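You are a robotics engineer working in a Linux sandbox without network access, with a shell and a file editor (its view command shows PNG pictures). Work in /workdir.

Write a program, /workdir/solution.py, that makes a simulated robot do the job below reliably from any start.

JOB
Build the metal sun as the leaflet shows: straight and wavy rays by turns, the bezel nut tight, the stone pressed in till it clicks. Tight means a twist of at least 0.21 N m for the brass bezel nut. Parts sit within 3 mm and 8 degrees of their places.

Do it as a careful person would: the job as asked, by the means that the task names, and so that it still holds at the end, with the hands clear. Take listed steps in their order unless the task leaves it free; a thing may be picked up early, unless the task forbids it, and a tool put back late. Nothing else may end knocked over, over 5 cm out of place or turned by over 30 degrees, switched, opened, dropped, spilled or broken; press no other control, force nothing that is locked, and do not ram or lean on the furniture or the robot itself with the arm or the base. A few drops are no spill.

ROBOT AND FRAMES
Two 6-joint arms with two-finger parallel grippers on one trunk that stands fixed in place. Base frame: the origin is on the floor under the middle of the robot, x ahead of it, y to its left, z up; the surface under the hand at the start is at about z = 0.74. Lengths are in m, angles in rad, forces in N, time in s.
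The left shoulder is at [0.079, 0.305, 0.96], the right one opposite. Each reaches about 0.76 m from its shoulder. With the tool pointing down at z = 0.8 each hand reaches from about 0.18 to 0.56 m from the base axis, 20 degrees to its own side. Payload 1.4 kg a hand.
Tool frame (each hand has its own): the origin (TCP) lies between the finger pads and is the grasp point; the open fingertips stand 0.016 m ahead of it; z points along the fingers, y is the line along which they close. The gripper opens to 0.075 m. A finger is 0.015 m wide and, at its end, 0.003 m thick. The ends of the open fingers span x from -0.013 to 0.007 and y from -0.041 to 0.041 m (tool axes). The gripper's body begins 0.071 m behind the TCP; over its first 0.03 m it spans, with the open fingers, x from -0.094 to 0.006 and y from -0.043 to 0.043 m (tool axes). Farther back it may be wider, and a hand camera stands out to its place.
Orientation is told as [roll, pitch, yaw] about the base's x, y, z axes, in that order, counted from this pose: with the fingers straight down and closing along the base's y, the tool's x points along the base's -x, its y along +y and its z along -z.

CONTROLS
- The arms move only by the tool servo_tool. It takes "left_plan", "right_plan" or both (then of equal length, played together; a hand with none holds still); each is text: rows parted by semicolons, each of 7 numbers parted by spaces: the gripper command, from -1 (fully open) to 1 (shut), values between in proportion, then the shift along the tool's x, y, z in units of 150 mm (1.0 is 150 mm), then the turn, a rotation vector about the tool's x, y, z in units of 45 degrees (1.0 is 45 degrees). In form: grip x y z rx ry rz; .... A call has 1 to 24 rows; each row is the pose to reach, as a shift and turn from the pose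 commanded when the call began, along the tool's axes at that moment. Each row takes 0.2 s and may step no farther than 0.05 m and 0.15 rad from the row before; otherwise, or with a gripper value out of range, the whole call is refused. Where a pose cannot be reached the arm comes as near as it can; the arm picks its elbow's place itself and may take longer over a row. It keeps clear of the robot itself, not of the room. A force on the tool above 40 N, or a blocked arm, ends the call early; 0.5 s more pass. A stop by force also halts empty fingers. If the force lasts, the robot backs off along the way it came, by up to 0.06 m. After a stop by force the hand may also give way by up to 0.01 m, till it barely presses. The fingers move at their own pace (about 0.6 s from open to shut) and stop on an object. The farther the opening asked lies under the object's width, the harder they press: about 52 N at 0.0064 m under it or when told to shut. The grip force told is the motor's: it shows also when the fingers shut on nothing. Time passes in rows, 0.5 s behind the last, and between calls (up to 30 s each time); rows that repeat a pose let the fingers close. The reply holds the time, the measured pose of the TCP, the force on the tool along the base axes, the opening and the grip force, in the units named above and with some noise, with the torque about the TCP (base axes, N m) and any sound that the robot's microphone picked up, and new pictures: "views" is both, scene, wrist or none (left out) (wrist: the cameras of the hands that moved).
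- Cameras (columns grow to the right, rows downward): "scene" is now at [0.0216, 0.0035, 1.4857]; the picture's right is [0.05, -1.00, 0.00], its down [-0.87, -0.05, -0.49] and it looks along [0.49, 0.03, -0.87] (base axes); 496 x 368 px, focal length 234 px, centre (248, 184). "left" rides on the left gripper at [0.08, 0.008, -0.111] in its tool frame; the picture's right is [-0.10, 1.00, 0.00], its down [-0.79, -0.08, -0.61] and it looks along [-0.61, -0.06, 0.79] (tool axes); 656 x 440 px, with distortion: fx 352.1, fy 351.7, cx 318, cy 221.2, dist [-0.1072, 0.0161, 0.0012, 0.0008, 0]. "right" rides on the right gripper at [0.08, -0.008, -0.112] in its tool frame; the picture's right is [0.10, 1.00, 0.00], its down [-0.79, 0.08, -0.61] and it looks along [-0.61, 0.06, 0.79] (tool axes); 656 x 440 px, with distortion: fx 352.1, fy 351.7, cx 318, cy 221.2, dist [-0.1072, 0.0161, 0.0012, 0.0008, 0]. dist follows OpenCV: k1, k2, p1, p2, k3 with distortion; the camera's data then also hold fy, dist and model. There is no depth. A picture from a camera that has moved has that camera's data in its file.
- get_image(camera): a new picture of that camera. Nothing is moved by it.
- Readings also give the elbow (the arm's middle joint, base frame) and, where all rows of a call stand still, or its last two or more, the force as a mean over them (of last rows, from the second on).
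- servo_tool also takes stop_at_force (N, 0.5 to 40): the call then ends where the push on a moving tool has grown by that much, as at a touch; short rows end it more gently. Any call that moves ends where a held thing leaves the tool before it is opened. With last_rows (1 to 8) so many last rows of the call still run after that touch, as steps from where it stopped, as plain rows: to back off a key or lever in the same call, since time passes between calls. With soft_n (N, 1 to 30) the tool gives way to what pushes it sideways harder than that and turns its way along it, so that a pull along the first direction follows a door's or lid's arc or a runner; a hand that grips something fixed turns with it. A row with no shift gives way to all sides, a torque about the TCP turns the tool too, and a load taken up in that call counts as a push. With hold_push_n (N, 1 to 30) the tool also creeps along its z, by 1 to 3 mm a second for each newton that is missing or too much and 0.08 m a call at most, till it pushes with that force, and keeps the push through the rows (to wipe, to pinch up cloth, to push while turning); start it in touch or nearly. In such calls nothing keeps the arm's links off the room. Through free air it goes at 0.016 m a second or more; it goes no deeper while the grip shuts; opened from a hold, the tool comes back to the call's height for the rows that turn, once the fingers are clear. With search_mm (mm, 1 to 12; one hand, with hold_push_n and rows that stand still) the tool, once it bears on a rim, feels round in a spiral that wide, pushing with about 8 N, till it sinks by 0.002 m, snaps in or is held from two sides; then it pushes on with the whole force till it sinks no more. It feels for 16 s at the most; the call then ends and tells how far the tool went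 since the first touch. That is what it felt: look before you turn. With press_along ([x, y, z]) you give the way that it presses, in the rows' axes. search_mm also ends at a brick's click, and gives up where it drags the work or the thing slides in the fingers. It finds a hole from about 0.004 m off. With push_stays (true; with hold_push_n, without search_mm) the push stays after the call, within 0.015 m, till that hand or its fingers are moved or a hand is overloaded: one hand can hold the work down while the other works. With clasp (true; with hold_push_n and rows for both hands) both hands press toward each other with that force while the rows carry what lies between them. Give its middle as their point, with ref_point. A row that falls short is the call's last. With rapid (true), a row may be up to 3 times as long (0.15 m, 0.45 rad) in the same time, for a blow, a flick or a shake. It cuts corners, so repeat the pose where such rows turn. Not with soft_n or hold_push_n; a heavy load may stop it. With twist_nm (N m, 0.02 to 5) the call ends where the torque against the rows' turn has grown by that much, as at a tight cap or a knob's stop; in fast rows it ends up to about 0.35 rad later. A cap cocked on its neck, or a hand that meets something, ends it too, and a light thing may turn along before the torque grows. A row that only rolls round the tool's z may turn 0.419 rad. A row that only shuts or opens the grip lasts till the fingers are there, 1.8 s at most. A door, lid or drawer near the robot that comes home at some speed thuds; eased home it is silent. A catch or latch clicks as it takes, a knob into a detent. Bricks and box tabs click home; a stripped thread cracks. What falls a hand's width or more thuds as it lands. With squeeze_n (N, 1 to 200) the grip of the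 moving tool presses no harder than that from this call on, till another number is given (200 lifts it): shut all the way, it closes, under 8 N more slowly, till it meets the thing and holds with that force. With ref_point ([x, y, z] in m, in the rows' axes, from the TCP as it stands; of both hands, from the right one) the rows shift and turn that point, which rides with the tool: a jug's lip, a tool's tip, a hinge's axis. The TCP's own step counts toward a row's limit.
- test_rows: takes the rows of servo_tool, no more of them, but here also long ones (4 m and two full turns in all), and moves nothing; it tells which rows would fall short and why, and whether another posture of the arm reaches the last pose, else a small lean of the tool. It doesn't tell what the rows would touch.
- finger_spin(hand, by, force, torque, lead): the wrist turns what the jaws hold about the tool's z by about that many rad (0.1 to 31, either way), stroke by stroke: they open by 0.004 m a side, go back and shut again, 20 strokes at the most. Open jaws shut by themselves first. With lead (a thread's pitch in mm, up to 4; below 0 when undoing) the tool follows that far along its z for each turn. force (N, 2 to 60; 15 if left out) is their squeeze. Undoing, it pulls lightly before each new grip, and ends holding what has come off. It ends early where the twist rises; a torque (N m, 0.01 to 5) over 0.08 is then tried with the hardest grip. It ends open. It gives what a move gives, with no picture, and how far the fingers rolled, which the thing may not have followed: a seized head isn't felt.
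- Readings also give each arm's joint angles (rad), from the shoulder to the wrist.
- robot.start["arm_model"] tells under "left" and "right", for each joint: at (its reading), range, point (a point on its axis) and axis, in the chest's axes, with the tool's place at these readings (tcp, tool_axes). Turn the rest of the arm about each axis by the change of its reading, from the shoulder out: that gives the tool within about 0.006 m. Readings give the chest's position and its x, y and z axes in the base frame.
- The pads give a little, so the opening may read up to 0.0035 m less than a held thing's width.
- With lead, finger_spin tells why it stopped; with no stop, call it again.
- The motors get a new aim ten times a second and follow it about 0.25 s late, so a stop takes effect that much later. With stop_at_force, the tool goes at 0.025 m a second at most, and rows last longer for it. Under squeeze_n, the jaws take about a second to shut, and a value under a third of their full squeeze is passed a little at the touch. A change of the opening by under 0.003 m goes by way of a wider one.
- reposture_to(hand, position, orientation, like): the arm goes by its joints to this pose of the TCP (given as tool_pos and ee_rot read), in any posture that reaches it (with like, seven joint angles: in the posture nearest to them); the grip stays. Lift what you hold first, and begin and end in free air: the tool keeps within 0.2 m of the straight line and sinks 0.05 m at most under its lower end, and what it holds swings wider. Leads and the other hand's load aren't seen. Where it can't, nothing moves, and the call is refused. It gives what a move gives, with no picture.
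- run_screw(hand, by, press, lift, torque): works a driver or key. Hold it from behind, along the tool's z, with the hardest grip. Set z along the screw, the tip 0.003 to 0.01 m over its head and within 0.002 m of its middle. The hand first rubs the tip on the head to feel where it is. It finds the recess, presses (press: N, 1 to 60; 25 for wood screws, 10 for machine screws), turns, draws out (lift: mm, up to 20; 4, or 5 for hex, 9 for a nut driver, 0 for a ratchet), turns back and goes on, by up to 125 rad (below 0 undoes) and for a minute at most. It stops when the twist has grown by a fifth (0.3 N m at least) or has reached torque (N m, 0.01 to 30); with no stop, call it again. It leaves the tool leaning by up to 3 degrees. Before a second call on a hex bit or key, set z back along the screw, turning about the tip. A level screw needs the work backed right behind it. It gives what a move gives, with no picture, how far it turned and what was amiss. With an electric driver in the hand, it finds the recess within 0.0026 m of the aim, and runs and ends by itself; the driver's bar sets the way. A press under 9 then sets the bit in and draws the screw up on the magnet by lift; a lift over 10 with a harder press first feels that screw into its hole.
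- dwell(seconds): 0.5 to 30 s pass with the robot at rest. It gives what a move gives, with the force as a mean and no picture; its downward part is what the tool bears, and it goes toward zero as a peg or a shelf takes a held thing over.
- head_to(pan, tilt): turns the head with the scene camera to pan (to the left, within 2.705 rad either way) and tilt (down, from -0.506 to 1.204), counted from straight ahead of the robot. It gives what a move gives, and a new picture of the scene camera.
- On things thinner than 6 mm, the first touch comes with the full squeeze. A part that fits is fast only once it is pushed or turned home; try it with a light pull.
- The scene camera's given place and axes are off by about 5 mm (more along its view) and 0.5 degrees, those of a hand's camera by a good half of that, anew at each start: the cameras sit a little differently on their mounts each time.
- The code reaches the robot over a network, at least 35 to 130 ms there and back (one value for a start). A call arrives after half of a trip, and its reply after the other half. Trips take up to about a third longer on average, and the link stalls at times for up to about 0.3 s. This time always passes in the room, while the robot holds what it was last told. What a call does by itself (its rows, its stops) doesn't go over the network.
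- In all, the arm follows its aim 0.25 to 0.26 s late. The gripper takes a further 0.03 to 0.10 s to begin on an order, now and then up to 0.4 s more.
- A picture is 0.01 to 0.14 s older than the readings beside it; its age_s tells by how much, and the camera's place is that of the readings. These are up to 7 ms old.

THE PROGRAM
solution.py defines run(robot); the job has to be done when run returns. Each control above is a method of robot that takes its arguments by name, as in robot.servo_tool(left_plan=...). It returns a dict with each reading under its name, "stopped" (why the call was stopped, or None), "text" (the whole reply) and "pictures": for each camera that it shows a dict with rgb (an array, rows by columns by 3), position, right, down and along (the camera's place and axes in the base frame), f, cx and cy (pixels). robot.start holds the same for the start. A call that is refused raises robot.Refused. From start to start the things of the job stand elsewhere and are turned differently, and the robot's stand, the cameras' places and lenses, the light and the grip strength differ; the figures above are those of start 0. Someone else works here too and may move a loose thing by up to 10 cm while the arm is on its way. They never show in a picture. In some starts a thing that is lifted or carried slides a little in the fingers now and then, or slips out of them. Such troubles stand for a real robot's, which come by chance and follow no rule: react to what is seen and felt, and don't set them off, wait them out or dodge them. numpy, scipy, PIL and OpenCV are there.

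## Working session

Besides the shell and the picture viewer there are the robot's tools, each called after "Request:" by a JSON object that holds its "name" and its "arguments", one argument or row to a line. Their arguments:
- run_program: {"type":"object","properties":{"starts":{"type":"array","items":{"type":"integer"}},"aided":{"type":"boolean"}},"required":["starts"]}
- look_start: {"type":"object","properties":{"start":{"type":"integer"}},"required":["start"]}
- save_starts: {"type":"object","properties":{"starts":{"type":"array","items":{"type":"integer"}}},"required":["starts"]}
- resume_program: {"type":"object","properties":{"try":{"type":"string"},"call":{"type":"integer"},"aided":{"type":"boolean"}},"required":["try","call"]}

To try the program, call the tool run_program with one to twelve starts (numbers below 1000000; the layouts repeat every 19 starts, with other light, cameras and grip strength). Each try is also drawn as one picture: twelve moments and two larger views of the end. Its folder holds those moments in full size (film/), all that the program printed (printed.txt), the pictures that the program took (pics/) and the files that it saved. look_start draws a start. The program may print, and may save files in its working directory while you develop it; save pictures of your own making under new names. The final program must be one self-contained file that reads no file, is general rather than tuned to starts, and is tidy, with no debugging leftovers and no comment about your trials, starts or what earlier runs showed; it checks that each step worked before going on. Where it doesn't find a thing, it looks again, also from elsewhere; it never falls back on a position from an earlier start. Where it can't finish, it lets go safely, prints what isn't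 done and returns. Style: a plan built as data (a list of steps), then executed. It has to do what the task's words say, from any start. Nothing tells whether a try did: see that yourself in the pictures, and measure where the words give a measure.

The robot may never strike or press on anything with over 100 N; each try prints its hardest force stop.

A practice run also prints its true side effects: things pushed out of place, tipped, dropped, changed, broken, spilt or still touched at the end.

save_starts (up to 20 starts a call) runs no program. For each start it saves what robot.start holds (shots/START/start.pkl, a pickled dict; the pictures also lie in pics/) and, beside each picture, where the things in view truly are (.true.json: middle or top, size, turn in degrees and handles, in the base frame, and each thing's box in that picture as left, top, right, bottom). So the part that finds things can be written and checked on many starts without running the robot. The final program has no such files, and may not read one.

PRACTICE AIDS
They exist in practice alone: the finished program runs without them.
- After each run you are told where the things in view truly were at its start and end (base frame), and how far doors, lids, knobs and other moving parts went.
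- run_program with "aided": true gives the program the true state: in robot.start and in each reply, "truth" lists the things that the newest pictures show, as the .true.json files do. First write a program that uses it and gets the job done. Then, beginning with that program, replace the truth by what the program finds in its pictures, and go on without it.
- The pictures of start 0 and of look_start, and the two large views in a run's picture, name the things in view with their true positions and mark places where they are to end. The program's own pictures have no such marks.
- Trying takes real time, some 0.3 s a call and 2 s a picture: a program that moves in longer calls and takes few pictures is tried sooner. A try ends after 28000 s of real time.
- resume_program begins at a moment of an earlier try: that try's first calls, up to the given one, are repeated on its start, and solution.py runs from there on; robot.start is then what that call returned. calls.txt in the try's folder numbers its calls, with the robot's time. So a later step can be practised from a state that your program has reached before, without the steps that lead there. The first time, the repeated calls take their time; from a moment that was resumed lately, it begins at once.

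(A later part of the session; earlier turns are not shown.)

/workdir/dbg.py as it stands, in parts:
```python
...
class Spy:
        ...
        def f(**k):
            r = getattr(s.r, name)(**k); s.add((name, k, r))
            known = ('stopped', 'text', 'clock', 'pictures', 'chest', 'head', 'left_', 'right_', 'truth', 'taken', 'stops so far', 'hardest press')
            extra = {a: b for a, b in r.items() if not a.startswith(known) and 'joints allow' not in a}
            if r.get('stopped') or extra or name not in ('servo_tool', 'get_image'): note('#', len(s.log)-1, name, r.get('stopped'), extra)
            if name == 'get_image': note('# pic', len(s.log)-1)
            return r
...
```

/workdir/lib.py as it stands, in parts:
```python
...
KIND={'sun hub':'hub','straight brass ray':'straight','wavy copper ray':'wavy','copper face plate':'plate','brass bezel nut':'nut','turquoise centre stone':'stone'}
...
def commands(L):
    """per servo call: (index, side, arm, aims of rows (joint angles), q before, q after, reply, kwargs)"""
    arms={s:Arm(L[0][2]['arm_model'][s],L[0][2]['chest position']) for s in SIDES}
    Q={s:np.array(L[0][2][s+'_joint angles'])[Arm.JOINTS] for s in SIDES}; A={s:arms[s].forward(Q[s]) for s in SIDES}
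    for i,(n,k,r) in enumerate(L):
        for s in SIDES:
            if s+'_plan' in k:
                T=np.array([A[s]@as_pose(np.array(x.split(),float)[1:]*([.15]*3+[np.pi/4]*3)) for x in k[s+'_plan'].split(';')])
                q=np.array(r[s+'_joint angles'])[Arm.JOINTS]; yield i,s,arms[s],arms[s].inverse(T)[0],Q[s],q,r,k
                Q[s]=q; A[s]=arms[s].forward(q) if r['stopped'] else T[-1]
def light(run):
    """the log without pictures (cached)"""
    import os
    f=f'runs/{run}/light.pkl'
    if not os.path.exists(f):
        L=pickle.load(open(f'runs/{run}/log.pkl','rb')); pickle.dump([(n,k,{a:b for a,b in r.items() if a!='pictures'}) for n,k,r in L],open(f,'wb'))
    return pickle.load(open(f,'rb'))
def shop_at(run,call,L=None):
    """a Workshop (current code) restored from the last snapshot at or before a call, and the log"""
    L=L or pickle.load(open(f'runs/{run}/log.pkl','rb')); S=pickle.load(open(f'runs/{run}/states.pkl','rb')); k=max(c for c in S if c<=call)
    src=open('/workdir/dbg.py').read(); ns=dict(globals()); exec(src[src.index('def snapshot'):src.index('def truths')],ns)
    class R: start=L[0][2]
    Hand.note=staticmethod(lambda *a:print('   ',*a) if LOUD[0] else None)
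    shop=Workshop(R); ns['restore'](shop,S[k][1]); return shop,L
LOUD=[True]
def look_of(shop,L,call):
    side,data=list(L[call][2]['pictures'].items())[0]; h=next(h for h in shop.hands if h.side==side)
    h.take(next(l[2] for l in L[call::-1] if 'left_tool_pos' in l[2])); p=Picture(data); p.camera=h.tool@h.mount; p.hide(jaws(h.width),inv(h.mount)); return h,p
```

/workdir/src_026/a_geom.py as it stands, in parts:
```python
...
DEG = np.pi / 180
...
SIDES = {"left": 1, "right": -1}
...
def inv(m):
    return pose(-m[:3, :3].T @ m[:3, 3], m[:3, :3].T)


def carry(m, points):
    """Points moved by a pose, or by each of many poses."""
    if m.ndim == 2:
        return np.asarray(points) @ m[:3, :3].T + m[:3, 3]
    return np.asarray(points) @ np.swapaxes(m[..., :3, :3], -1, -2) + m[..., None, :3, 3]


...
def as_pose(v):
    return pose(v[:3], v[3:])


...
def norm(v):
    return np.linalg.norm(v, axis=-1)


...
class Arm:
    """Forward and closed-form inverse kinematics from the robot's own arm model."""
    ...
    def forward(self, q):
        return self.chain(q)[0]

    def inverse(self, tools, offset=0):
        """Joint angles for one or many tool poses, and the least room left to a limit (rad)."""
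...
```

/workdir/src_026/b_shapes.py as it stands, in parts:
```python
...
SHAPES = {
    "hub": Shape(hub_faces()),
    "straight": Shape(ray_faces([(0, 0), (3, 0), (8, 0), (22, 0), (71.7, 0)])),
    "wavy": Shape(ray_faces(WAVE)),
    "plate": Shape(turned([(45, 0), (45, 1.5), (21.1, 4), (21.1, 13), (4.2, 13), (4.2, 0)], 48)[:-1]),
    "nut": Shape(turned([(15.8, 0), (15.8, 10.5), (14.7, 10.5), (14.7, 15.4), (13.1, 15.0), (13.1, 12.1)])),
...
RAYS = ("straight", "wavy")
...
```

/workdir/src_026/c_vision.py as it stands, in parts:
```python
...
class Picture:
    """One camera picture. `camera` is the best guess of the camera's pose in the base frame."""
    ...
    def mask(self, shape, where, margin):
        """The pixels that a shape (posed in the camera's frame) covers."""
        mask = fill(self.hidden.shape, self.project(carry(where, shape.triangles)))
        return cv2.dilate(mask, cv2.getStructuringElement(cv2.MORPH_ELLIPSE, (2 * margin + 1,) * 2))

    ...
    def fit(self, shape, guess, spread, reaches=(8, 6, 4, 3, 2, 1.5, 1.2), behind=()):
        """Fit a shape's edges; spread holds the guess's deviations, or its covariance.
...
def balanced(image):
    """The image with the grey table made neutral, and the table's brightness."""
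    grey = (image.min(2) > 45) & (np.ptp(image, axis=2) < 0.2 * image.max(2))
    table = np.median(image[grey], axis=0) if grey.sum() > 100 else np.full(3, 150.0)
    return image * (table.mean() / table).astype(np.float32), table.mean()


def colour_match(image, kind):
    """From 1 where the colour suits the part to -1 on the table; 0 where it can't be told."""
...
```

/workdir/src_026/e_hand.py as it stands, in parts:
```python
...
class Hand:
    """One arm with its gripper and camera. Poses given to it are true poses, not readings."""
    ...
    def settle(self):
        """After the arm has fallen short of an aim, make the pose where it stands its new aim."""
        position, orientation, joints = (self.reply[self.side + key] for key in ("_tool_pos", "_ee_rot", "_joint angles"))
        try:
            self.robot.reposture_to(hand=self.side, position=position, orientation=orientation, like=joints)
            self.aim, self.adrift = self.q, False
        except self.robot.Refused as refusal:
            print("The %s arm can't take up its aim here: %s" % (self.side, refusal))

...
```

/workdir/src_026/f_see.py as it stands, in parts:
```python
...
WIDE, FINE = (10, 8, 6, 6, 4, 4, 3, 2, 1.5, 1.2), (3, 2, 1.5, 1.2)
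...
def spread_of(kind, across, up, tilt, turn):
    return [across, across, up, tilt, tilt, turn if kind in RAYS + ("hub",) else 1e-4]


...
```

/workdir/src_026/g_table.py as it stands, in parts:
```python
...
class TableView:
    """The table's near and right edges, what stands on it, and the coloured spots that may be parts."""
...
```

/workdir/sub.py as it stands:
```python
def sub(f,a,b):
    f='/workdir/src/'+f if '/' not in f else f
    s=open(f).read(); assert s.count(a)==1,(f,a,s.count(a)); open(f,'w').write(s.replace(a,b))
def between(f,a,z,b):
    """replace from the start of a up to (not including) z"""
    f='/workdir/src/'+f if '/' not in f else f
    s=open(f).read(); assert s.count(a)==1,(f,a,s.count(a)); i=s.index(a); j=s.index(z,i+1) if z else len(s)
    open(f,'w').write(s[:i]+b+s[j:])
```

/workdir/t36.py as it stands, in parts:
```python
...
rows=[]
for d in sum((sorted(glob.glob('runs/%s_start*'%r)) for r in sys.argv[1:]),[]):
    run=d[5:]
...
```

View /workdir/v/a.png

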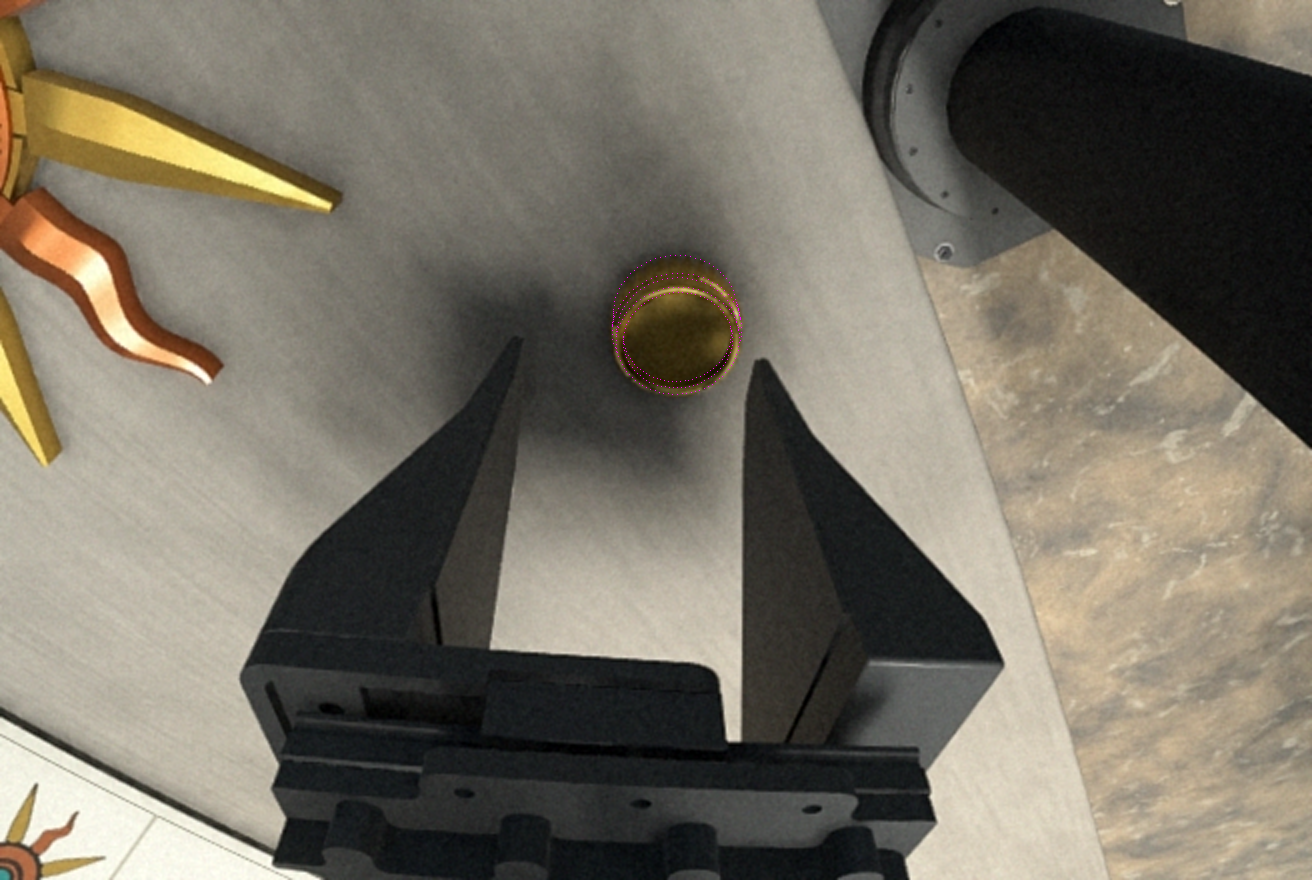

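```bash
cd /workdir && cat > t40.py <<'EOF'
from lib import *
L=light('026_start37')
for i,s,arm,aims,q0,q1,r,k in commands(L):
    if 728<=i<=737 and s=='right':
        print(i,'q0',q0,'q1',q1,'last aim-q',((aims[-1]-q1)*1e3).round(), 'text',r['text'][:0])
        if i in(732,735):
            for a in aims[-9:]: print('    ',a,(arm.forward(a)[:3,3]*1e3).round(),arm.inverse(arm.forward(a))[1].round(2))
print(arm.limits.T); print(L[732][2]['text'])
EOF
./py t40.py
```

```text
730 q0 [-0.36   0.714  1.452  0.984  1.581  0.841] q1 [-0.866 -0.215  2.122  1.239  1.581  0.038] last aim-q [ -3. -22.  23.  22. -15. -16.] text 
732 q0 [-0.866 -0.215  2.122  1.239  1.581  0.038] q1 [ 0.295  0.396  2.197  0.565  1.56  -0.632] last aim-q [ 33.  -3.  21.  -3. -10.  14.] text 
     [ 0.103  0.111  2.28   0.762  1.554 -0.341] [ 276. -289.  844.] 0.56
     [ 0.145  0.149  2.267  0.737  1.553 -0.383] [ 283. -281.  837.] 0.65
     [ 0.187  0.188  2.254  0.712  1.552 -0.425] [ 289. -272.  830.] 0.75
     [ 0.224  0.227  2.238  0.69   1.552 -0.471] [ 295. -263.  824.] 0.82
     [ 0.262  0.266  2.221  0.669  1.551 -0.517] [ 301. -254.  817.] 0.83
     [ 0.295  0.306  2.2    0.651  1.55  -0.568] [ 307. -246.  810.] 0.85
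     [ 0.328  0.345  2.18   0.633  1.55  -0.619] [ 313. -237.  803.] 0.87
     [ 0.328  0.393  2.218  0.562  1.55  -0.618] [ 307. -239.  783.] 0.84
     [ 0.328  0.393  2.218  0.562  1.55  -0.618] [ 307. -239.  783.] 0.84
735 q0 [ 0.295  0.396  2.197  0.565  1.56  -0.632] q1 [ 0.293  0.443  2.213  0.499  1.571 -0.635] last aim-q [ 34.  39.  35. -56.  -1.  29.] text 
     [ 0.309  0.409  2.218  0.521  1.537 -0.631] [ 314. -240.  778.] 0.84
     [ 0.309  0.409  2.218  0.521  1.537 -0.631] [ 314. -240.  778.] 0.84
     [ 0.319  0.444  2.239  0.491  1.562 -0.614] [ 307. -243.  766.] 0.82
     [ 0.321  0.454  2.241  0.479  1.564 -0.612] [ 307. -243.  763.] 0.81
     [ 0.323  0.463  2.243  0.467  1.566 -0.61 ] [ 307. -243.  760.] 0.81
     [ 0.325  0.471  2.245  0.458  1.568 -0.608] [ 306. -243.  758.] 0.81
     [ 0.326  0.478  2.247  0.449  1.569 -0.607] [ 306. -243.  756.] 0.81
     [ 0.327  0.482  2.248  0.443  1.57  -0.606] [ 306. -243.  754.] 0.8
     [ 0.327  0.482  2.248  0.443  1.57  -0.606] [ 306. -243.  754.] 0.8
736 q0 [ 0.293  0.443  2.213  0.499  1.571 -0.635] q1 [ 0.307  0.442  2.217  0.494  1.585 -0.627] last aim-q [ 41.  57.  50. -83. -21.  36.] text 
737 q0 [ 0.307  0.442  2.217  0.494  1.585 -0.627] q1 [ 0.318  0.476  2.257  0.459  1.569 -0.62 ] last aim-q [ 40.  41.  26. -66. -22.  38.] text 
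[[-2.583 -1.536  0.035 -1.536  0.035 -2.059]
 [ 3.019  2.059  3.054  1.536  3.107  2.059]]
clock: 1505.8
left_tool_pos: [0.1571, 0.4241, 0.9508]
left_ee_rot: [0.04, 0.066, 0.88]
left_force: [0.3, -0.9, 0.0]
left_moment: [0.03, -0.03, -0.01]
left_gripper_width: 0.0544
left_gripper_force: 0.0
left_joint angles: [-0.869, -0.202, 0.0, 2.136, 1.272, 1.609, 0.01]
left_elbow: [0.0389, 0.275, 1.2191]
right_tool_pos: [0.3169, -0.2473, 0.7858]
right_ee_rot: [0.02, 0.007, 0.925]
right_force: [0.6, -1.1, 0.8]
right_moment: [0.03, 0.03, 0.0]
right_gripper_width: 0.05
right_gripper_force: 0.1
right_joint angles: [0.295, 0.396, 0.0, 2.197, 0.565, 1.56, -0.632]
right_elbow: [0.1771, -0.265, 1.2039]
right joints allow a turn about the tool's z of: [2.793, -1.396]
chest position: [-0.0001, 0.0002, 0.96]
chest axes: [[1.0, 0.0, 0.0], [0.0, 1.0, 0.0], [0.0, 0.0, 1.0]]
head pan, tilt: [-0.002, 1.051]
```

```bash
cd /workdir && cat > t41.py <<'EOF'
from lib import *
import sys
R={0:[],1:[]}; fk=[]
for d in sorted(glob.glob('runs/026_start*')):
    L=light(d[5:]); dirty={s:0 for s in SIDES}; E={s:[] for s in SIDES}; lastc=0
    if any(l[0]=='reposture_to' for l in L): L=L[:[l[0] for l in L].index('reposture_to')]
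    for i,s,arm,aims,q0,q1,r,k in commands(L):
        if r['stopped']: dirty[s]=1; E[s].append('S'); continue
        if i+1<len(L) and L[i+1][0]=='dwell' and len(aims)>12 and r[s+'_gripper_width']>.03:
            e=np.abs(aims[-1]-q1)-Hand.FRICTION; e=norm(arm.forward(q1+np.sign(aims[-1]-q1)*e.clip(0))[:3,3]-arm.forward(q1)[:3,3])*1e3
            R[dirty[s]].append(e); E[s].append('%d'%round(e)); fk.append(norm(arm.forward(q1)[:3,3]-r[s+'_tool_pos']))
    print(d[5:]); [print('  ',s[0],''.join(x if len(x)==1 else '(%s)'%x for x in E[s])) for s in SIDES]
for k in R: print(k,len(R[k]),np.percentile(R[k],[50,90,99,100]))
print(np.percentile(fk,[50,99])*1e3)
EOF
./py t41.py
```

```text
026_start20
   l 22145
   r 2014103213431S32S42223221S4798062S22746559601515S151340114245542633437543423
026_start22
   l 32123120121222201231022521324922S20433
   r 202033
026_start24
   l 310258
   r 123102213S21113323212321031321222331S20S113332
026_start27
   l 3112338222222S3035331003134110324221223100236031101031400111962255S1454324
   r 2233350534935435346644
026_start28
   l 1135122
   r 013341211105232411222113012245S222403
026_start29
   l 1173218
   r 04003001203222011023202103012S020242
026_start30
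   l 3101301
   r 11200241344031413244112424331S2332
026_start32
   l 120187
   r 0233S54606664555251S122022117214194133S40344
026_start33
   l 10021211114(13)33125S231432S525(10)8(10)2256112206253(11)1158012525(11)141273232525469014(10)10121625945115911242544312741415152111511202051445124901251451149132514512124711221415232445102515716112314152553114410011
   r 01223112202313122111112201202322222320134
026_start34
   l 1203512611S3090016S00102185130411013S194S0514231S0213
   r 3024397(13)
026_start36
   l 2012423022336688876786(19)(14)78(13)376S13211
   r 0300222144242224321444312440S24107
026_start37
   l 30212142S21S214
   r 01232332121145275544(12)654658489S11
0 397 [ 2.076  5.387 12.587 18.613]
1 442 [ 2.184  5.504  9.494 10.831]
[0.462 1.019]
```

```bash
cd /workdir && cat > t42.py <<'EOF'
from lib import *
import sys
L=light(sys.argv[1]); side=sys.argv[2]; a,b=int(sys.argv[3]),int(sys.argv[4])
for i,s,arm,aims,q0,q1,r,k in commands(L):
    if s==side and a<=i<=b and (len(aims)>12 or r['stopped']) :
        e=aims[-1]-q1; room=arm.inverse(np.array([arm.forward(x) for x in aims]))[1].min()
        print(i,len(aims),'q',q1.round(2),'aim-q',(e*1e3).round(),'beyond',(np.sign(e)*(np.abs(e)-Hand.FRICTION).clip(0)*1e3).round(),'room %.2f'%room,'w %.3f'%r[s+'_gripper_width'],r['stopped'] or '')
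EOF
./py t42.py 026_start37 right 330 735 | cut -c1-190 | awk 'NR%2==0' | head -70
```

```text
401 16 q [-0.4   0.26  2.4   0.5   1.56  1.41] aim-q [17.  6. 17. -9. -6. 14.] beyond [13.  0.  9. -0. -0.  7.] room 0.29 w 0.036 
426 17 q [-0.19  0.71  1.46  0.99  1.57 -0.79] aim-q [ 12. -26.  10.   1.  -9.  -2.] beyond [  8. -12.   2.   0.  -0.  -0.] room 0.54 w 0.075 
434 24 q [ 0.22  0.51  2.02  0.63  1.55 -0.94] aim-q [ 20.   2.  20. -10.  -1.   4.] beyond [16.  0. 12. -0. -0.  0.] room 0.25 w 0.038 
464 24 q [-0.19  0.71  1.47  0.97  1.57 -0.79] aim-q [ 11. -26.  19.  -7.  -1.   0.] beyond [  7. -12.  11.  -0.  -0.   0.] room 0.51 w 0.075 
473 21 q [0.06 1.07 0.98 1.1  1.56 1.29] aim-q [ 13.  -2.  41. -21.  -3.  17.] beyond [ 9. -0. 33. -9. -0. 10.] room 0.29 w 0.038 
514 15 q [-0.19  0.72  1.45  0.99  1.57 -0.8 ] aim-q [ 13. -29.  28. -15. -17.  -1.] beyond [  9. -15.  20.  -3.  -7.  -0.] room 0.39 w 0.075 
522 24 q [0.9  0.83 1.31 1.02 1.55 0.17] aim-q [ 16.  23. -34.  23.   0.  -3.] beyond [ 12.   9. -26.  11.   0.  -0.] room 0.04 w 0.038 
554 17 q [-0.36  0.72  1.45  0.99  1.57  0.85] aim-q [  5. -32.  32. -17.  -9.  12.] beyond [  1. -18.  24.  -5.  -0.   5.] room 0.49 w 0.075 
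567 24 q [ 0.04  0.78  1.52  0.87  1.58 -0.4 ] aim-q [ 17. -37.  24. -10.  -9.  -0.] beyond [ 13. -23.  16.  -0.  -0.  -0.] room 0.06 w 0.019 
588 17 q [-0.36  0.71  1.46  0.99  1.57  0.84] aim-q [  4. -31.  33. -18. -14.  13.] beyond [  0. -17.  25.  -6.  -4.   6.] room 0.49 w 0.075 
638 24 q [-0.03  0.5   1.98  0.68  1.59 -0.25] aim-q [ 13.   6.  -1.  15. -10.  21.] beyond [ 9.  0. -0.  3. -0. 14.] room 0.56 w 0.019 
690 24 q [ 0.69  0.46  1.83  0.87  1.56 -0.71] aim-q [ 28.   6. -12.  13. -10.  10.] beyond [24.  0. -4.  1. -0.  3.] room 0.09 w 0.060 
721 16 q [-0.16  0.78  1.63  0.76  1.59 -1.14] aim-q [ 22.  -0.  39. -31.   9.  18.] beyond [ 18.  -0.  31. -19.   0.  11.] room 0.73 w 0.042 
732 24 q [ 0.3   0.4   2.2   0.56  1.56 -0.63] aim-q [ 33.  -3.  21.  -3. -10.  14.] beyond [29. -0. 13. -0. -0.  7.] room 0.16 w 0.050 
```

```bash
cd /workdir && cat > e2.py <<'EOF'
from sub import *
sub('/workdir/lib.py',"""        for s in SIDES:
            if s+'_plan' in k:""","""        for s in SIDES:
            if n=='reposture_to' and k['hand']==s: A[s]=arms[s].forward(np.array(k['like'])[Arm.JOINTS])
            if s+'_plan' in k:""")
EOF
./py e2.py; cat > t43.py <<'EOF'
from lib import *
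import sys
for run,side in [('026_start37','right'),('026_start36','left'),('026_start22','left'),('026_start28','right')]:
    L=light(run); print(run,side); out=[]
    for i,s,arm,aims,q0,q1,r,k in commands(L):
        if s!=side: continue
        if r['stopped'] or 'out of reach' in r['text']: out.append('%d:%s'%(i,'S' if r['stopped'] else 'R'))
        elif r[s+'_tool_pos'][2]>.93 and r[s+'_tool_pos'][0]<.2: out.append('%d:%s'%(i,','.join('%d'%x for x in (arm.forward(aims[-1])-arm.forward(q1))[:3,3]*1e3)))
    print('  ',' '.join(out))
EOF
./py t43.py
```

```text
026_start37 right
   2:4,-4,0 28:2,0,2 29:3,0,2 69:1,-1,4 93:0,-2,2 120:-4,1,1 154:-2,3,1 184:-4,1,2 228:-3,0,0 276:-2,3,0 399:0,2,3 432:-3,6,0 471:-5,7,0 520:-5,6,1 557:-7,5,0 591:-4,5,-1 669:-6,8,0 730:-6,9,0 737:S 738:0,-2,5 739:0,-2,3 744:0,-2,3 745:0,-1,3 758:R 760:R 762:R 764:R 770:0,1,2 790:0,-2,1 791:-1,-1,1 825:-5,1,0 937:S 965:-3,4,0 994:-2,2,0 1007:-5,3,0 1015:-4,2,1
026_start36 left
   1:3,5,-1 48:-2,-4,0 72:-4,-3,-1 108:1,2,4 199:0,2,4 200:0,1,5 234:-4,0,3 288:-1,0,5 289:-1,0,5 412:-1,0,3 413:0,1,4 448:-2,2,4 449:-2,-1,3 550:-3,-1,6 551:-3,-2,6 588:-3,-1,4 589:-4,-3,4 606:-4,-3,4 642:-3,-3,2 643:-4,-4,3 661:0,-2,2 662:-1,-3,2 701:-5,-2,4 702:-5,-2,5 719:-6,-4,1 759:-6,-4,3 760:-2,-3,5 808:-3,-3,5 809:-3,-2,5 839:-4,-1,3 840:-3,-2,2 899:-1,-3,5 1029:S 1058:0,0,6 1059:0,0,7 1111:-2,0,3 1112:0,2,5 1129:0,0,7 1137:0,1,3 1138:1,0,3
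026_start22 left
   1:0,1,0 57:1,0,4 97:-1,0,1 111:-2,0,3 147:0,0,2 148:0,0,1 181:0,0,3 182:-1,0,0 214:0,0,3 215:1,0,1 256:0,-1,5 257:1,0,2 274:-1,1,4 275:-2,0,4 307:-2,0,3 308:0,0,1 353:-1,0,3 354:-1,1,1 385:-1,0,2 386:0,0,1 420:0,1,5 421:0,1,1 464:0,0,4 465:0,0,1 511:0,1,1 512:-2,0,1 539:0,0,5 540:0,0,0 588:0,-3,0 696:S 729:3,2,1 730:4,3,0 779:5,4,2 780:5,2,1 797:4,3,1 805:2,3,1 806:3,2,1
026_start28 right
   2:3,-4,0 32:0,-2,1 74:0,-3,3 97:-4,0,0 135:-5,4,-1 165:-5,1,0 181:1,-1,1 236:-5,0,1 285:-3,0,0 335:-2,2,3 375:-3,2,1 420:-2,0,-1 452:-1,0,0 470:0,-3,1 517:-1,0,0 603:-2,0,3 651:-1,0,1 682:-4,0,1 801:S 834:-7,3,2 866:-2,3,-1 882:-4,6,-2 890:-3,5,0
```

```bash
cd /workdir && cat > t44.py <<'EOF'
import glob,numpy as np
n=0
for d in sorted(glob.glob('runs/02[236]_start*')):
    lines=open(d+'/dbg.txt').read().split('\n'); out=[]; run=[]
    for j,l in enumerate(lines):
        if l.startswith('# pic'): pic=l.split()[2]
        if l.startswith('descend'):
            n+=1; run.append(np.array(l[l.index('[')+1:l.index(']')].split(),float)[:3])
        elif run:
            if max(m[2] for m in run)>4.5: out.append('%s: %s -> %s'%(pic,' '.join('(%.0f,%.0f)'%(np.hypot(*m[:2]),m[2]) for m in run),l[:42]))
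            run=[]
    for o in out: print(d[5:],o)
print(n)
EOF
./py t44.py | cut -c1-150 | tail -70
```

```text
023_start20 611: (3,7) -> # 616 servo_tool None {'right hand out of 
023_start20 611: (2,7) -> # 618 servo_tool None {'right hand out of 
023_start20 611: (4,6) -> # 620 servo_tool None {'right hand out of 
023_start20 622: (4,6) -> # pic 622
023_start20 626: (2,9) -> # 629 servo_tool None {'right hand out of 
023_start20 626: (4,9) -> # 631 servo_tool None {'right hand out of 
023_start20 626: (4,9) -> # 633 servo_tool None {'right hand out of 
023_start20 626: (4,9) -> # 635 servo_tool None {'right hand out of 
023_start20 637: (4,9) -> # pic 637
023_start20 637: (3,8) -> # 640 servo_tool None {'right hand out of 
023_start20 637: (3,8) -> # 642 servo_tool None {'right hand out of 
023_start20 637: (2,8) -> # 644 servo_tool None {'right hand out of 
023_start20 637: (3,8) -> # 646 servo_tool None {'right hand out of 
023_start20 648: (3,8) -> # pic 648
023_start20 648: (3,8) -> # 651 servo_tool None {'right hand out of 
023_start20 648: (3,8) -> # 653 servo_tool None {'right hand out of 
023_start20 648: (3,8) -> # 655 servo_tool None {'right hand out of 
023_start20 648: (4,8) -> # 657 servo_tool None {'right hand out of 
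023_start20 659: (3,8) -> # pic 659
023_start20 659: (4,8) -> # 662 servo_tool None {'right hand out of 
023_start20 659: (3,8) -> # 664 servo_tool None {'right hand out of 
023_start20 659: (4,8) -> # 666 servo_tool None {'right hand out of 
023_start20 659: (3,8) -> # 668 servo_tool None {'right hand out of 
023_start20 670: (3,8) -> # pic 670
023_start20 670: (4,8) -> # 673 servo_tool None {'right hand out of 
023_start20 670: (3,8) -> # 675 servo_tool None {'right hand out of 
023_start20 670: (4,8) -> # 677 servo_tool None {'right hand out of 
023_start20 670: (4,8) -> # 679 servo_tool None {'right hand out of 
023_start20 681: (4,8) -> # pic 681
023_start20 681: (4,7) -> # 684 servo_tool None {'right hand out of 
023_start20 681: (4,7) -> # 686 servo_tool None {'right hand out of 
023_start20 681: (4,7) -> # 688 servo_tool None {'right hand out of 
023_start20 681: (4,7) -> # 690 servo_tool None {'right hand out of 
023_start20 692: (4,7) -> # pic 692
023_start20 692: (4,7) -> # 695 servo_tool None {'right hand out of 
023_start20 692: (4,7) -> # 697 servo_tool None {'right hand out of 
023_start20 692: (4,6) -> # 699 servo_tool None {'right hand out of 
023_start20 692: (4,6) -> # 701 servo_tool None {'right hand out of 
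023_start20 703: (4,6) -> # pic 703
023_start23 42: (5,8) (2,2) -> # pic 42
023_start25 507: (3,5) (2,2) (2,-0) (1,0) (1,1) -> # pic 507
023_start26 121: (2,6) (1,6) (3,4) -> take r straight 0 0.0 0.018 0.0174
023_start27 51: (2,7) (2,4) -> # pic 51
023_start27 207: (3,7) (2,7) (1,7) -> take l straight 24 0.0 0.018 0.0172
023_start27 469: (3,6) (3,6) (3,6) -> take l wavy 0 0.0 0.02 0.0188
023_start27 511: (5,12) (5,11) (4,11) -> take l wavy 45 0.0 0.02 0.0188
023_start27 551: (2,9) (3,8) (4,8) -> take l plate 40 0.0 0.0422 0.0419
023_start29 155: (9,5) -> # 157 servo_tool None {'left hand out of r
023_start29 155: (2,6) (6,-1) -> take l straight 33 0.0 0.018 0.0172
023_start29 323: (8,5) (3,2) (2,1) (1,1) (0,-0) -> # pic 323
023_start29 422: (9,8) (4,-0) (2,-0) -> take r wavy 0 0.0 0.02 0.0196
023_start29 487: (7,6) (3,3) (1,1) (1,-0) (0,-0) -> # pic 487
023_start29 507: (4,45) (38,8) (11,8) -> take l plate 24 0.0 0.0422 0.0
023_start29 554: (7,5) (5,3) (2,1) (1,0) (2,-0) -> # pic 554
023_start31 50: (2,5) (1,2) -> # pic 50
026_start20 319: (7,20) (10,18) (11,18) -> take r straight -38 0.0 0.0194 0.0
026_start20 492: (2,7) (2,7) (4,8) -> take r straight -38 0.0 0.0194 0.0
026_start20 516: (2,17) (5,16) (10,16) -> take r straight -38 0.3 0.0194 0.0
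026_start20 1062: (6,-0) (4,6) (1,1) -> take l wavy 33 0.0 0.02 0.0191
026_start20 1331: (4,-8) (2,7) (1,-1) -> TROUBLE a pose is out of the right arm's r
026_start27 61: (3,6) (1,1) -> # 68 dwell None {}
026_start28 51: (3,5) (3,5) -> # 58 dwell None {}
026_start32 674: (1,6) (1,1) (0,-0) -> # 678 dwell None {}
026_start34 361: (6,-0) (8,9) (4,0) -> take r straight 40 0.4 0.018 0.017
026_start34 942: (12,5) (4,2) (5,-3) -> take r stone 0 0.0 0.026 0.0244
026_start37 734: (12,11) (10,11) -> # 737 servo_tool stopped in row 6 (right h
026_start37 757: (8,19) -> # 760 servo_tool None {'right hand out of 
026_start37 757: (9,16) -> # 762 servo_tool None {'right hand out of 
026_start37 757: (9,14) -> # 764 servo_tool None {'right hand out of 
6721
```

```bash
cd /workdir && cat > t45.py <<'EOF'
from lib import *
import sys
for d in sorted(glob.glob('runs/02[36]_start*')):
    L=pickle.load(open(d+'/log.pkl','rb')); H=[(i,r) for i,(n,k,r) in enumerate(L) if n=='head_to']; del L
    out={}
    for i,r in H[::6]:
        p=Picture(r['pictures']['scene']); blobs=[]; g=TableView.guess
        def spy(self,points,*c):
            k=g(self,points,*c); blobs.append((points,np.array(c),k)); return k
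        TableView.guess=spy; V=TableView(p,np.zeros(2)); TableView.guess=g
        for P,c,k in blobs:
            w=(c[0]-c[2])/c.sum()
            if not k and w>-.06 and P[:,0].mean()<.8: out.setdefault(tuple((P.mean(0)*20).round()/20),'%s n%d w%.2f b%.2f'%(P.mean(0).round(2),len(P),w,c.mean()))
    print(d[5:],'; '.join(out.values()))
EOF
timeout 560 ./py t45.py | cut -c1-330
```

```text
023_start19 [ 0.66 -0.03] n26 w0.00 b0.86; [0.35 0.68] n2281 w-0.05 b0.50; [ 0.65 -0.02] n29 w-0.00 b0.86; [0.31 0.69] n1240 w-0.02 b0.37
023_start20 [0.39 0.71] n428 w-0.02 b0.52; [0.38 0.73] n113 w-0.02 b0.57
023_start21 [0.35 0.69] n1517 w-0.02 b0.54; [0.32 0.7 ] n708 w-0.02 b0.42; [0.44 0.73] n226 w-0.03 b0.78
023_start23 [ 0.28 -0.57] n31 w-0.00 b0.56
023_start25 [0.34 0.68] n2320 w-0.05 b0.45; [0.35 0.67] n2438 w-0.04 b0.45
023_start26 [0.38 0.7 ] n502 w-0.02 b0.51; [0.5  0.74] n35 w0.00 b0.85; [0.38 0.73] n150 w-0.02 b0.49
023_start27 [0.67 0.15] n40 w0.00 b0.86; [0.35 0.71] n627 w-0.02 b0.59
023_start29 [0.35 0.71] n511 w-0.02 b0.59; [ 0.32 -0.47] n44 w0.00 b40.71
023_start30 [ 0.23 -0.53] n26 w-0.01 b0.78; [0.31 0.68] n2224 w-0.04 b0.50; [ 0.63 -0.06] n42 w0.00 b0.86; [0.27 0.69] n1635 w-0.02 b0.37
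023_start31 [0.36 0.7 ] n939 w-0.02 b0.55; [0.72 0.12] n28 w0.00 b0.86
023_start33 [0.38 0.71] n421 w-0.02 b0.53; [0.37 0.74] n47 w-0.01 b0.56
023_start35 [0.31 0.69] n1978 w-0.02 b0.46; [0.26 0.69] n1632 w-0.02 b0.35
026_start20 [0.39 0.71] n444 w-0.02 b0.52; [0.37 0.73] n83 w-0.01 b0.49
026_start22 [0.36 0.69] n1360 w-0.03 b0.48
026_start24 [0.36 0.7 ] n888 w-0.02 b0.56
026_start27 [0.67 0.14] n46 w0.00 b0.86; [0.35 0.71] n626 w-0.02 b0.60; [0.33 0.73] n75 w-0.01 b0.58
026_start28 [0.36 0.69] n1053 w-0.02 b0.50
026_start29 [0.35 0.71] n497 w-0.02 b0.58; [0.33 0.73] n139 w-0.02 b0.49; [ 0.32 -0.47] n41 w0.00 b43.02
026_start30 [ 0.64 -0.11] n39 w0.00 b0.85; [0.31 0.68] n2196 w-0.04 b0.51; [ 0.63 -0.03] n26 w-0.00 b0.86; [ 0.23 -0.53] n37 w-0.00 b0.79
026_start32 [0.39 0.72] n313 w-0.02 b0.54; [0.37 0.74] n26 w-0.01 b0.60; [0.38 0.73] n128 w-0.02 b0.55
026_start33 [0.38 0.71] n417 w-0.02 b0.53; [0.42 0.49] n174 w0.01 b1.10
026_start34 [0.34 0.69] n1951 w-0.06 b0.53; [0.3 0.7] n920 w-0.02 b0.36
026_start36 [0.7  0.13] n71 w0.00 b0.86; [0.36 0.69] n1041 w-0.02 b0.51; [ 0.51 -0.13] n386 w0.01 b0.86
026_start37 [0.32 0.69] n1402 w-0.02 b0.51
```

```bash
cd /workdir && cat > t46.py <<'EOF'
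from lib import *
import sys
LOUD[0]=False
for d in sum((sorted(glob.glob('runs/%s_start*'%r)) for r in sys.argv[1:]),[]):
    run=d[5:]; L=None; pics=[]
    for line in open(d+'/dbg.txt'):
        if line.startswith('# pic'): pics.append(int(line.split()[2]))
        if line.startswith('ADOPT') and line.split()[1]!='hub':
            kind=line.split()[1]; v=np.array(line[line.index('[')+1:line.index(']')].split(),float); where=as_pose(np.r_[v[:3]*1e-3,v[3:]*DEG])
            try: shop,L=shop_at(run,pics[-1],L)
            except Exception as e: print(run,'ERR',e); break
            mid=carry(where,[.026*(kind in RAYS),0,.005]); T=L[pics[-1]][2]['truth']
            near=sorted((norm(np.array(t['centre'])-mid),KIND[t['name']]) for t in T if t['name'] in KIND)
            ok=any(e<.016 and k==kind for e,k in near); s=''
            for c in pics[-2:]:
                h,p=look_of(shop,L,c); f=p.fit(SHAPES[kind],inv(p.camera)@where,spread_of(kind,.003,.003,.02,.03),WIDE)
                m=(p.mask(SHAPES[kind],f.pose,0)>0)&(p.hidden==0); im,level=balanced(p.rgb.astype(np.float32)); px=im[m]
                if len(px)<10: s+=' | none'; continue
                w=(px[:,0]-px[:,2])/(px.sum(1)+20); warm=w>.1 if kind!='stone' else w<-.12
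                red=np.median(((px[:,0]-px[:,1])/(px[:,0]-px[:,2]+1e-3))[warm]) if warm.any() else 0
                s+=' | n%d warm %.2f match %.2f red %.2f'%(len(px),warm.mean(),(colour_match(p.rgb.astype(np.float32),kind)[m]>0).mean(),red)
            print(run,pics[-1],kind,'ok ' if ok else 'BAD',s)
EOF
timeout 560 ./py t46.py 026 023 022 > v/t46.txt; wc -l v/t46.txt; grep -v ' ok ' v/t46.txt | cut -c1-140; echo; awk '$4=="ok"{m=$8<$16?$8:$16; print m,$0}' v/t46.txt | sort -n | head -12 | cut -c1-140; for k in straight wavy plate nut; do echo $k $(awk -v k=$k '$4=="ok"&&$3==k{print $12; print $20}' v/t46.txt | sort -n | awk '{a[NR]=$1}END{print a[1],a[2],a[int(NR/2)],a[NR-1],a[NR]}'); done
```

```text
161 v/t46.txt
026_start36 296 wavy BAD  | n539 warm 0.00 match 0.82 red 0.00 | n626 warm 0.00 match 0.84 red 0.00
026_start36 310 wavy BAD  | n553 warm 0.00 match 0.76 red 0.00 | n643 warm 0.00 match 0.79 red 0.00
026_start36 324 wavy BAD  | n689 warm 0.00 match 0.39 red 0.00 | n540 warm 0.00 match 0.69 red 0.00
026_start36 338 wavy BAD  | n536 warm 0.00 match 0.76 red 0.00 | n617 warm 0.00 match 0.79 red 0.00
026_start36 352 wavy BAD  | n547 warm 0.00 match 0.78 red 0.00 | n626 warm 0.00 match 0.78 red 0.00
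023_start25 295 wavy BAD  | n2011 warm 0.90 match 0.97 red 0.64 | n2140 warm 0.72 match 0.99 red 0.65
023_start27 84 straight BAD  | n2858 warm 0.74 match 0.88 red 0.23 | n4604 warm 0.61 match 0.99 red 0.27
023_start27 251 wavy BAD  | n2727 warm 0.97 match 0.99 red 0.64 | n3304 warm 0.96 match 0.98 red 0.64
023_start29 524 plate BAD  | n6615 warm 0.98 match 0.99 red 0.64 | n7228 warm 0.98 match 0.99 red 0.65
023_start33 462 straight BAD  | n2098 warm 0.60 match 0.64 red 0.32 | n2206 warm 0.60 match 0.63 red 0.33
022_start8 213 straight BAD  | n2052 warm 0.84 match 0.95 red 0.22 | n2018 warm 0.64 match 0.99 red 0.30
022_start8 337 straight BAD  | n3145 warm 0.95 match 0.98 red 0.24 | n4481 warm 0.20 match 0.97 red 0.26
022_start8 374 straight BAD  | n2379 warm 0.78 match 0.80 red 0.17 | n7170 warm 0.36 match 0.90 red 0.20
022_start8 390 straight BAD  | n2195 warm 0.94 match 0.98 red 0.20 | n6178 warm 0.37 match 0.98 red 0.16
022_start8 417 straight BAD  | n3443 warm 0.83 match 0.86 red 0.24 | n5405 warm 0.48 match 0.88 red 0.23
022_start8 433 straight BAD  | n2999 warm 0.90 match 0.99 red 0.11 | n5120 warm 0.67 match 0.99 red 0.18
022_start8 460 straight BAD  | n1799 warm 0.70 match 0.98 red 0.27 | n3179 warm 0.86 match 0.99 red 0.27

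0.34 022_start8 154 nut ok   | n2310 warm 0.92 match 0.94 red 0.23 | n3371 warm 0.34 match 0.99 red 0.30
0.35 023_start33 252 straight ok   | n3158 warm 0.94 match 0.99 red 0.26 | n4031 warm 0.35 match 0.96 red 0.10
0.58 022_start8 100 wavy ok   | n3342 warm 0.94 match 0.96 red 0.63 | n4397 warm 0.58 match 0.99 red 0.65
0.59 022_start18 193 straight ok   | n3420 warm 0.66 match 0.96 red 0.27 | n4214 warm 0.59 match 0.94 red 0.25
0.59 023_start27 182 straight ok   | n2717 warm 0.85 match 0.88 red 0.24 | n4638 warm 0.59 match 0.99 red 0.26
0.61 023_start27 333 straight ok   | n2769 warm 0.96 match 0.99 red 0.25 | n4169 warm 0.61 match 0.98 red 0.28
0.61 026_start20 694 straight ok   | n2590 warm 0.79 match 0.97 red 0.28 | n4575 warm 0.61 match 0.98 red 0.29
0.62 023_start27 276 straight ok   | n2756 warm 0.93 match 0.98 red 0.24 | n4153 warm 0.62 match 0.99 red 0.28
0.62 023_start27 294 straight ok   | n2726 warm 0.94 match 0.99 red 0.24 | n4177 warm 0.62 match 0.99 red 0.27
0.62 023_start27 350 straight ok   | n2694 warm 0.95 match 0.98 red 0.24 | n4187 warm 0.62 match 0.99 red 0.27
0.62 026_start37 298 straight ok   | n3979 warm 0.62 match 0.94 red 0.27 | n4374 warm 0.85 match 0.98 red 0.23
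0.63 023_start27 313 straight ok   | n2725 warm 0.95 match 0.99 red 0.24 | n4140 warm 0.63 match 0.99 red 0.28
straight 0.10 0.21 0.27 0.34 0.34
wavy 0.61 0.62 0.63 0.65 0.65
plate 0.60 0.61 0.62 0.63 0.63
nut 0.23 0.23 0.27 0.29 0.30
```

```bash
cd /workdir && cat > t47.py <<'EOF'
from lib import *
import sys
# jumps of things while no fingertip is near them
for d in sum((sorted(glob.glob('runs/%s_start*'%r)) for r in sys.argv[1:]),[]):
    try: L=light(d[5:])
    except Exception: continue
    last={}; out=[]; tips=[]; nb=0
    for i,(n,k,r) in enumerate(L):
        if 'left_tool_pos' in r: tips.append((i,np.array([r['left_tool_pos'],r['right_tool_pos']])))
        T=r.get('truth') or []
        for t in T:
            kind=KIND.get(t['name'])
            if kind not in('hub','plate','nut','stone'): continue
            c=np.array(t['centre'])
            if kind in last and norm(c-last[kind][1])>.015:
                j,c0=last[kind]; near=min([norm(p-c0).min() for m,p in tips if j-1<=m<=i] or [9])
                if near>.03 or kind=='hub' and nb: 
                    out.append('%d %s %s->%s near %.2f rays %d'%(i,kind,(c0[:2]*1e3).round(),(c[:2]*1e3).round(),near,nb if kind=='hub' else -1))
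            last[kind]=(i,c)
            if kind=='hub': nb=sum(KIND.get(u['name']) in RAYS and abs(norm(np.array(u['centre'][:2])-c[:2])-.073)<.005 for u in T)
    if out: print(d[5:],'; '.join(out))
EOF
timeout 560 ./py t47.py 018 020 022 023 026 | cut -c1-420
```

```text
018_start15 45 hub [369.  44.]->[426.  36.] near 0.04 rays 0
018_start4 99 hub [459. -74.]->[ 414. -393.] near 0.01 rays 1
018_start7 40 nut [ 447. -144.]->[ 402. -258.] near 0.16 rays -1
018_start9 61 hub [562. -86.]->[ 427. -389.] near 0.01 rays 1
020_start0 97 hub [ 396. -220.]->[ 351. -355.] near 0.01 rays 1
020_start3 238 stone [ 394. -263.]->[ 407. -271.] near 0.04 rays -1
022_start0 572 hub [398. -71.]->[ 406. -100.] near 0.04 rays 10; 596 hub [ 406. -101.]->[ 416. -134.] near 0.04 rays 10
022_start14 23 hub [551. 164.]->[555.  81.] near 0.08 rays 0; 123 hub [544.  93.]->[490. 291.] near 0.01 rays 1
022_start18 78 hub [498. -21.]->[465. -63.] near 0.01 rays 1; 107 hub [464. -63.]->[ 403. -226.] near 0.00 rays 1
022_start8 103 nut [ 384. -118.]->[342. -66.] near 0.08 rays -1; 565 hub [443. 217.]->[422. 240.] near 0.07 rays 7
022_start9 61 hub [561. -86.]->[ 426. -388.] near 0.01 rays 1
023_start20 138 hub [448. -30.]->[ 495. -340.] near 0.01 rays 1
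023_start27 48 plate [723. 453.]->[686. 451.] near 0.03 rays -1
023_start31 413 nut [ 364. -228.]->[ 414. -235.] near 0.04 rays -1
026_start24 13 stone [ 488. -186.]->[ 514. -273.] near 0.11 rays -1
026_start33 30 hub [551. 164.]->[496. 247.] near 0.08 rays 0
026_start37 103 hub [497. -22.]->[ 426. -175.] near 0.01 rays 1
```

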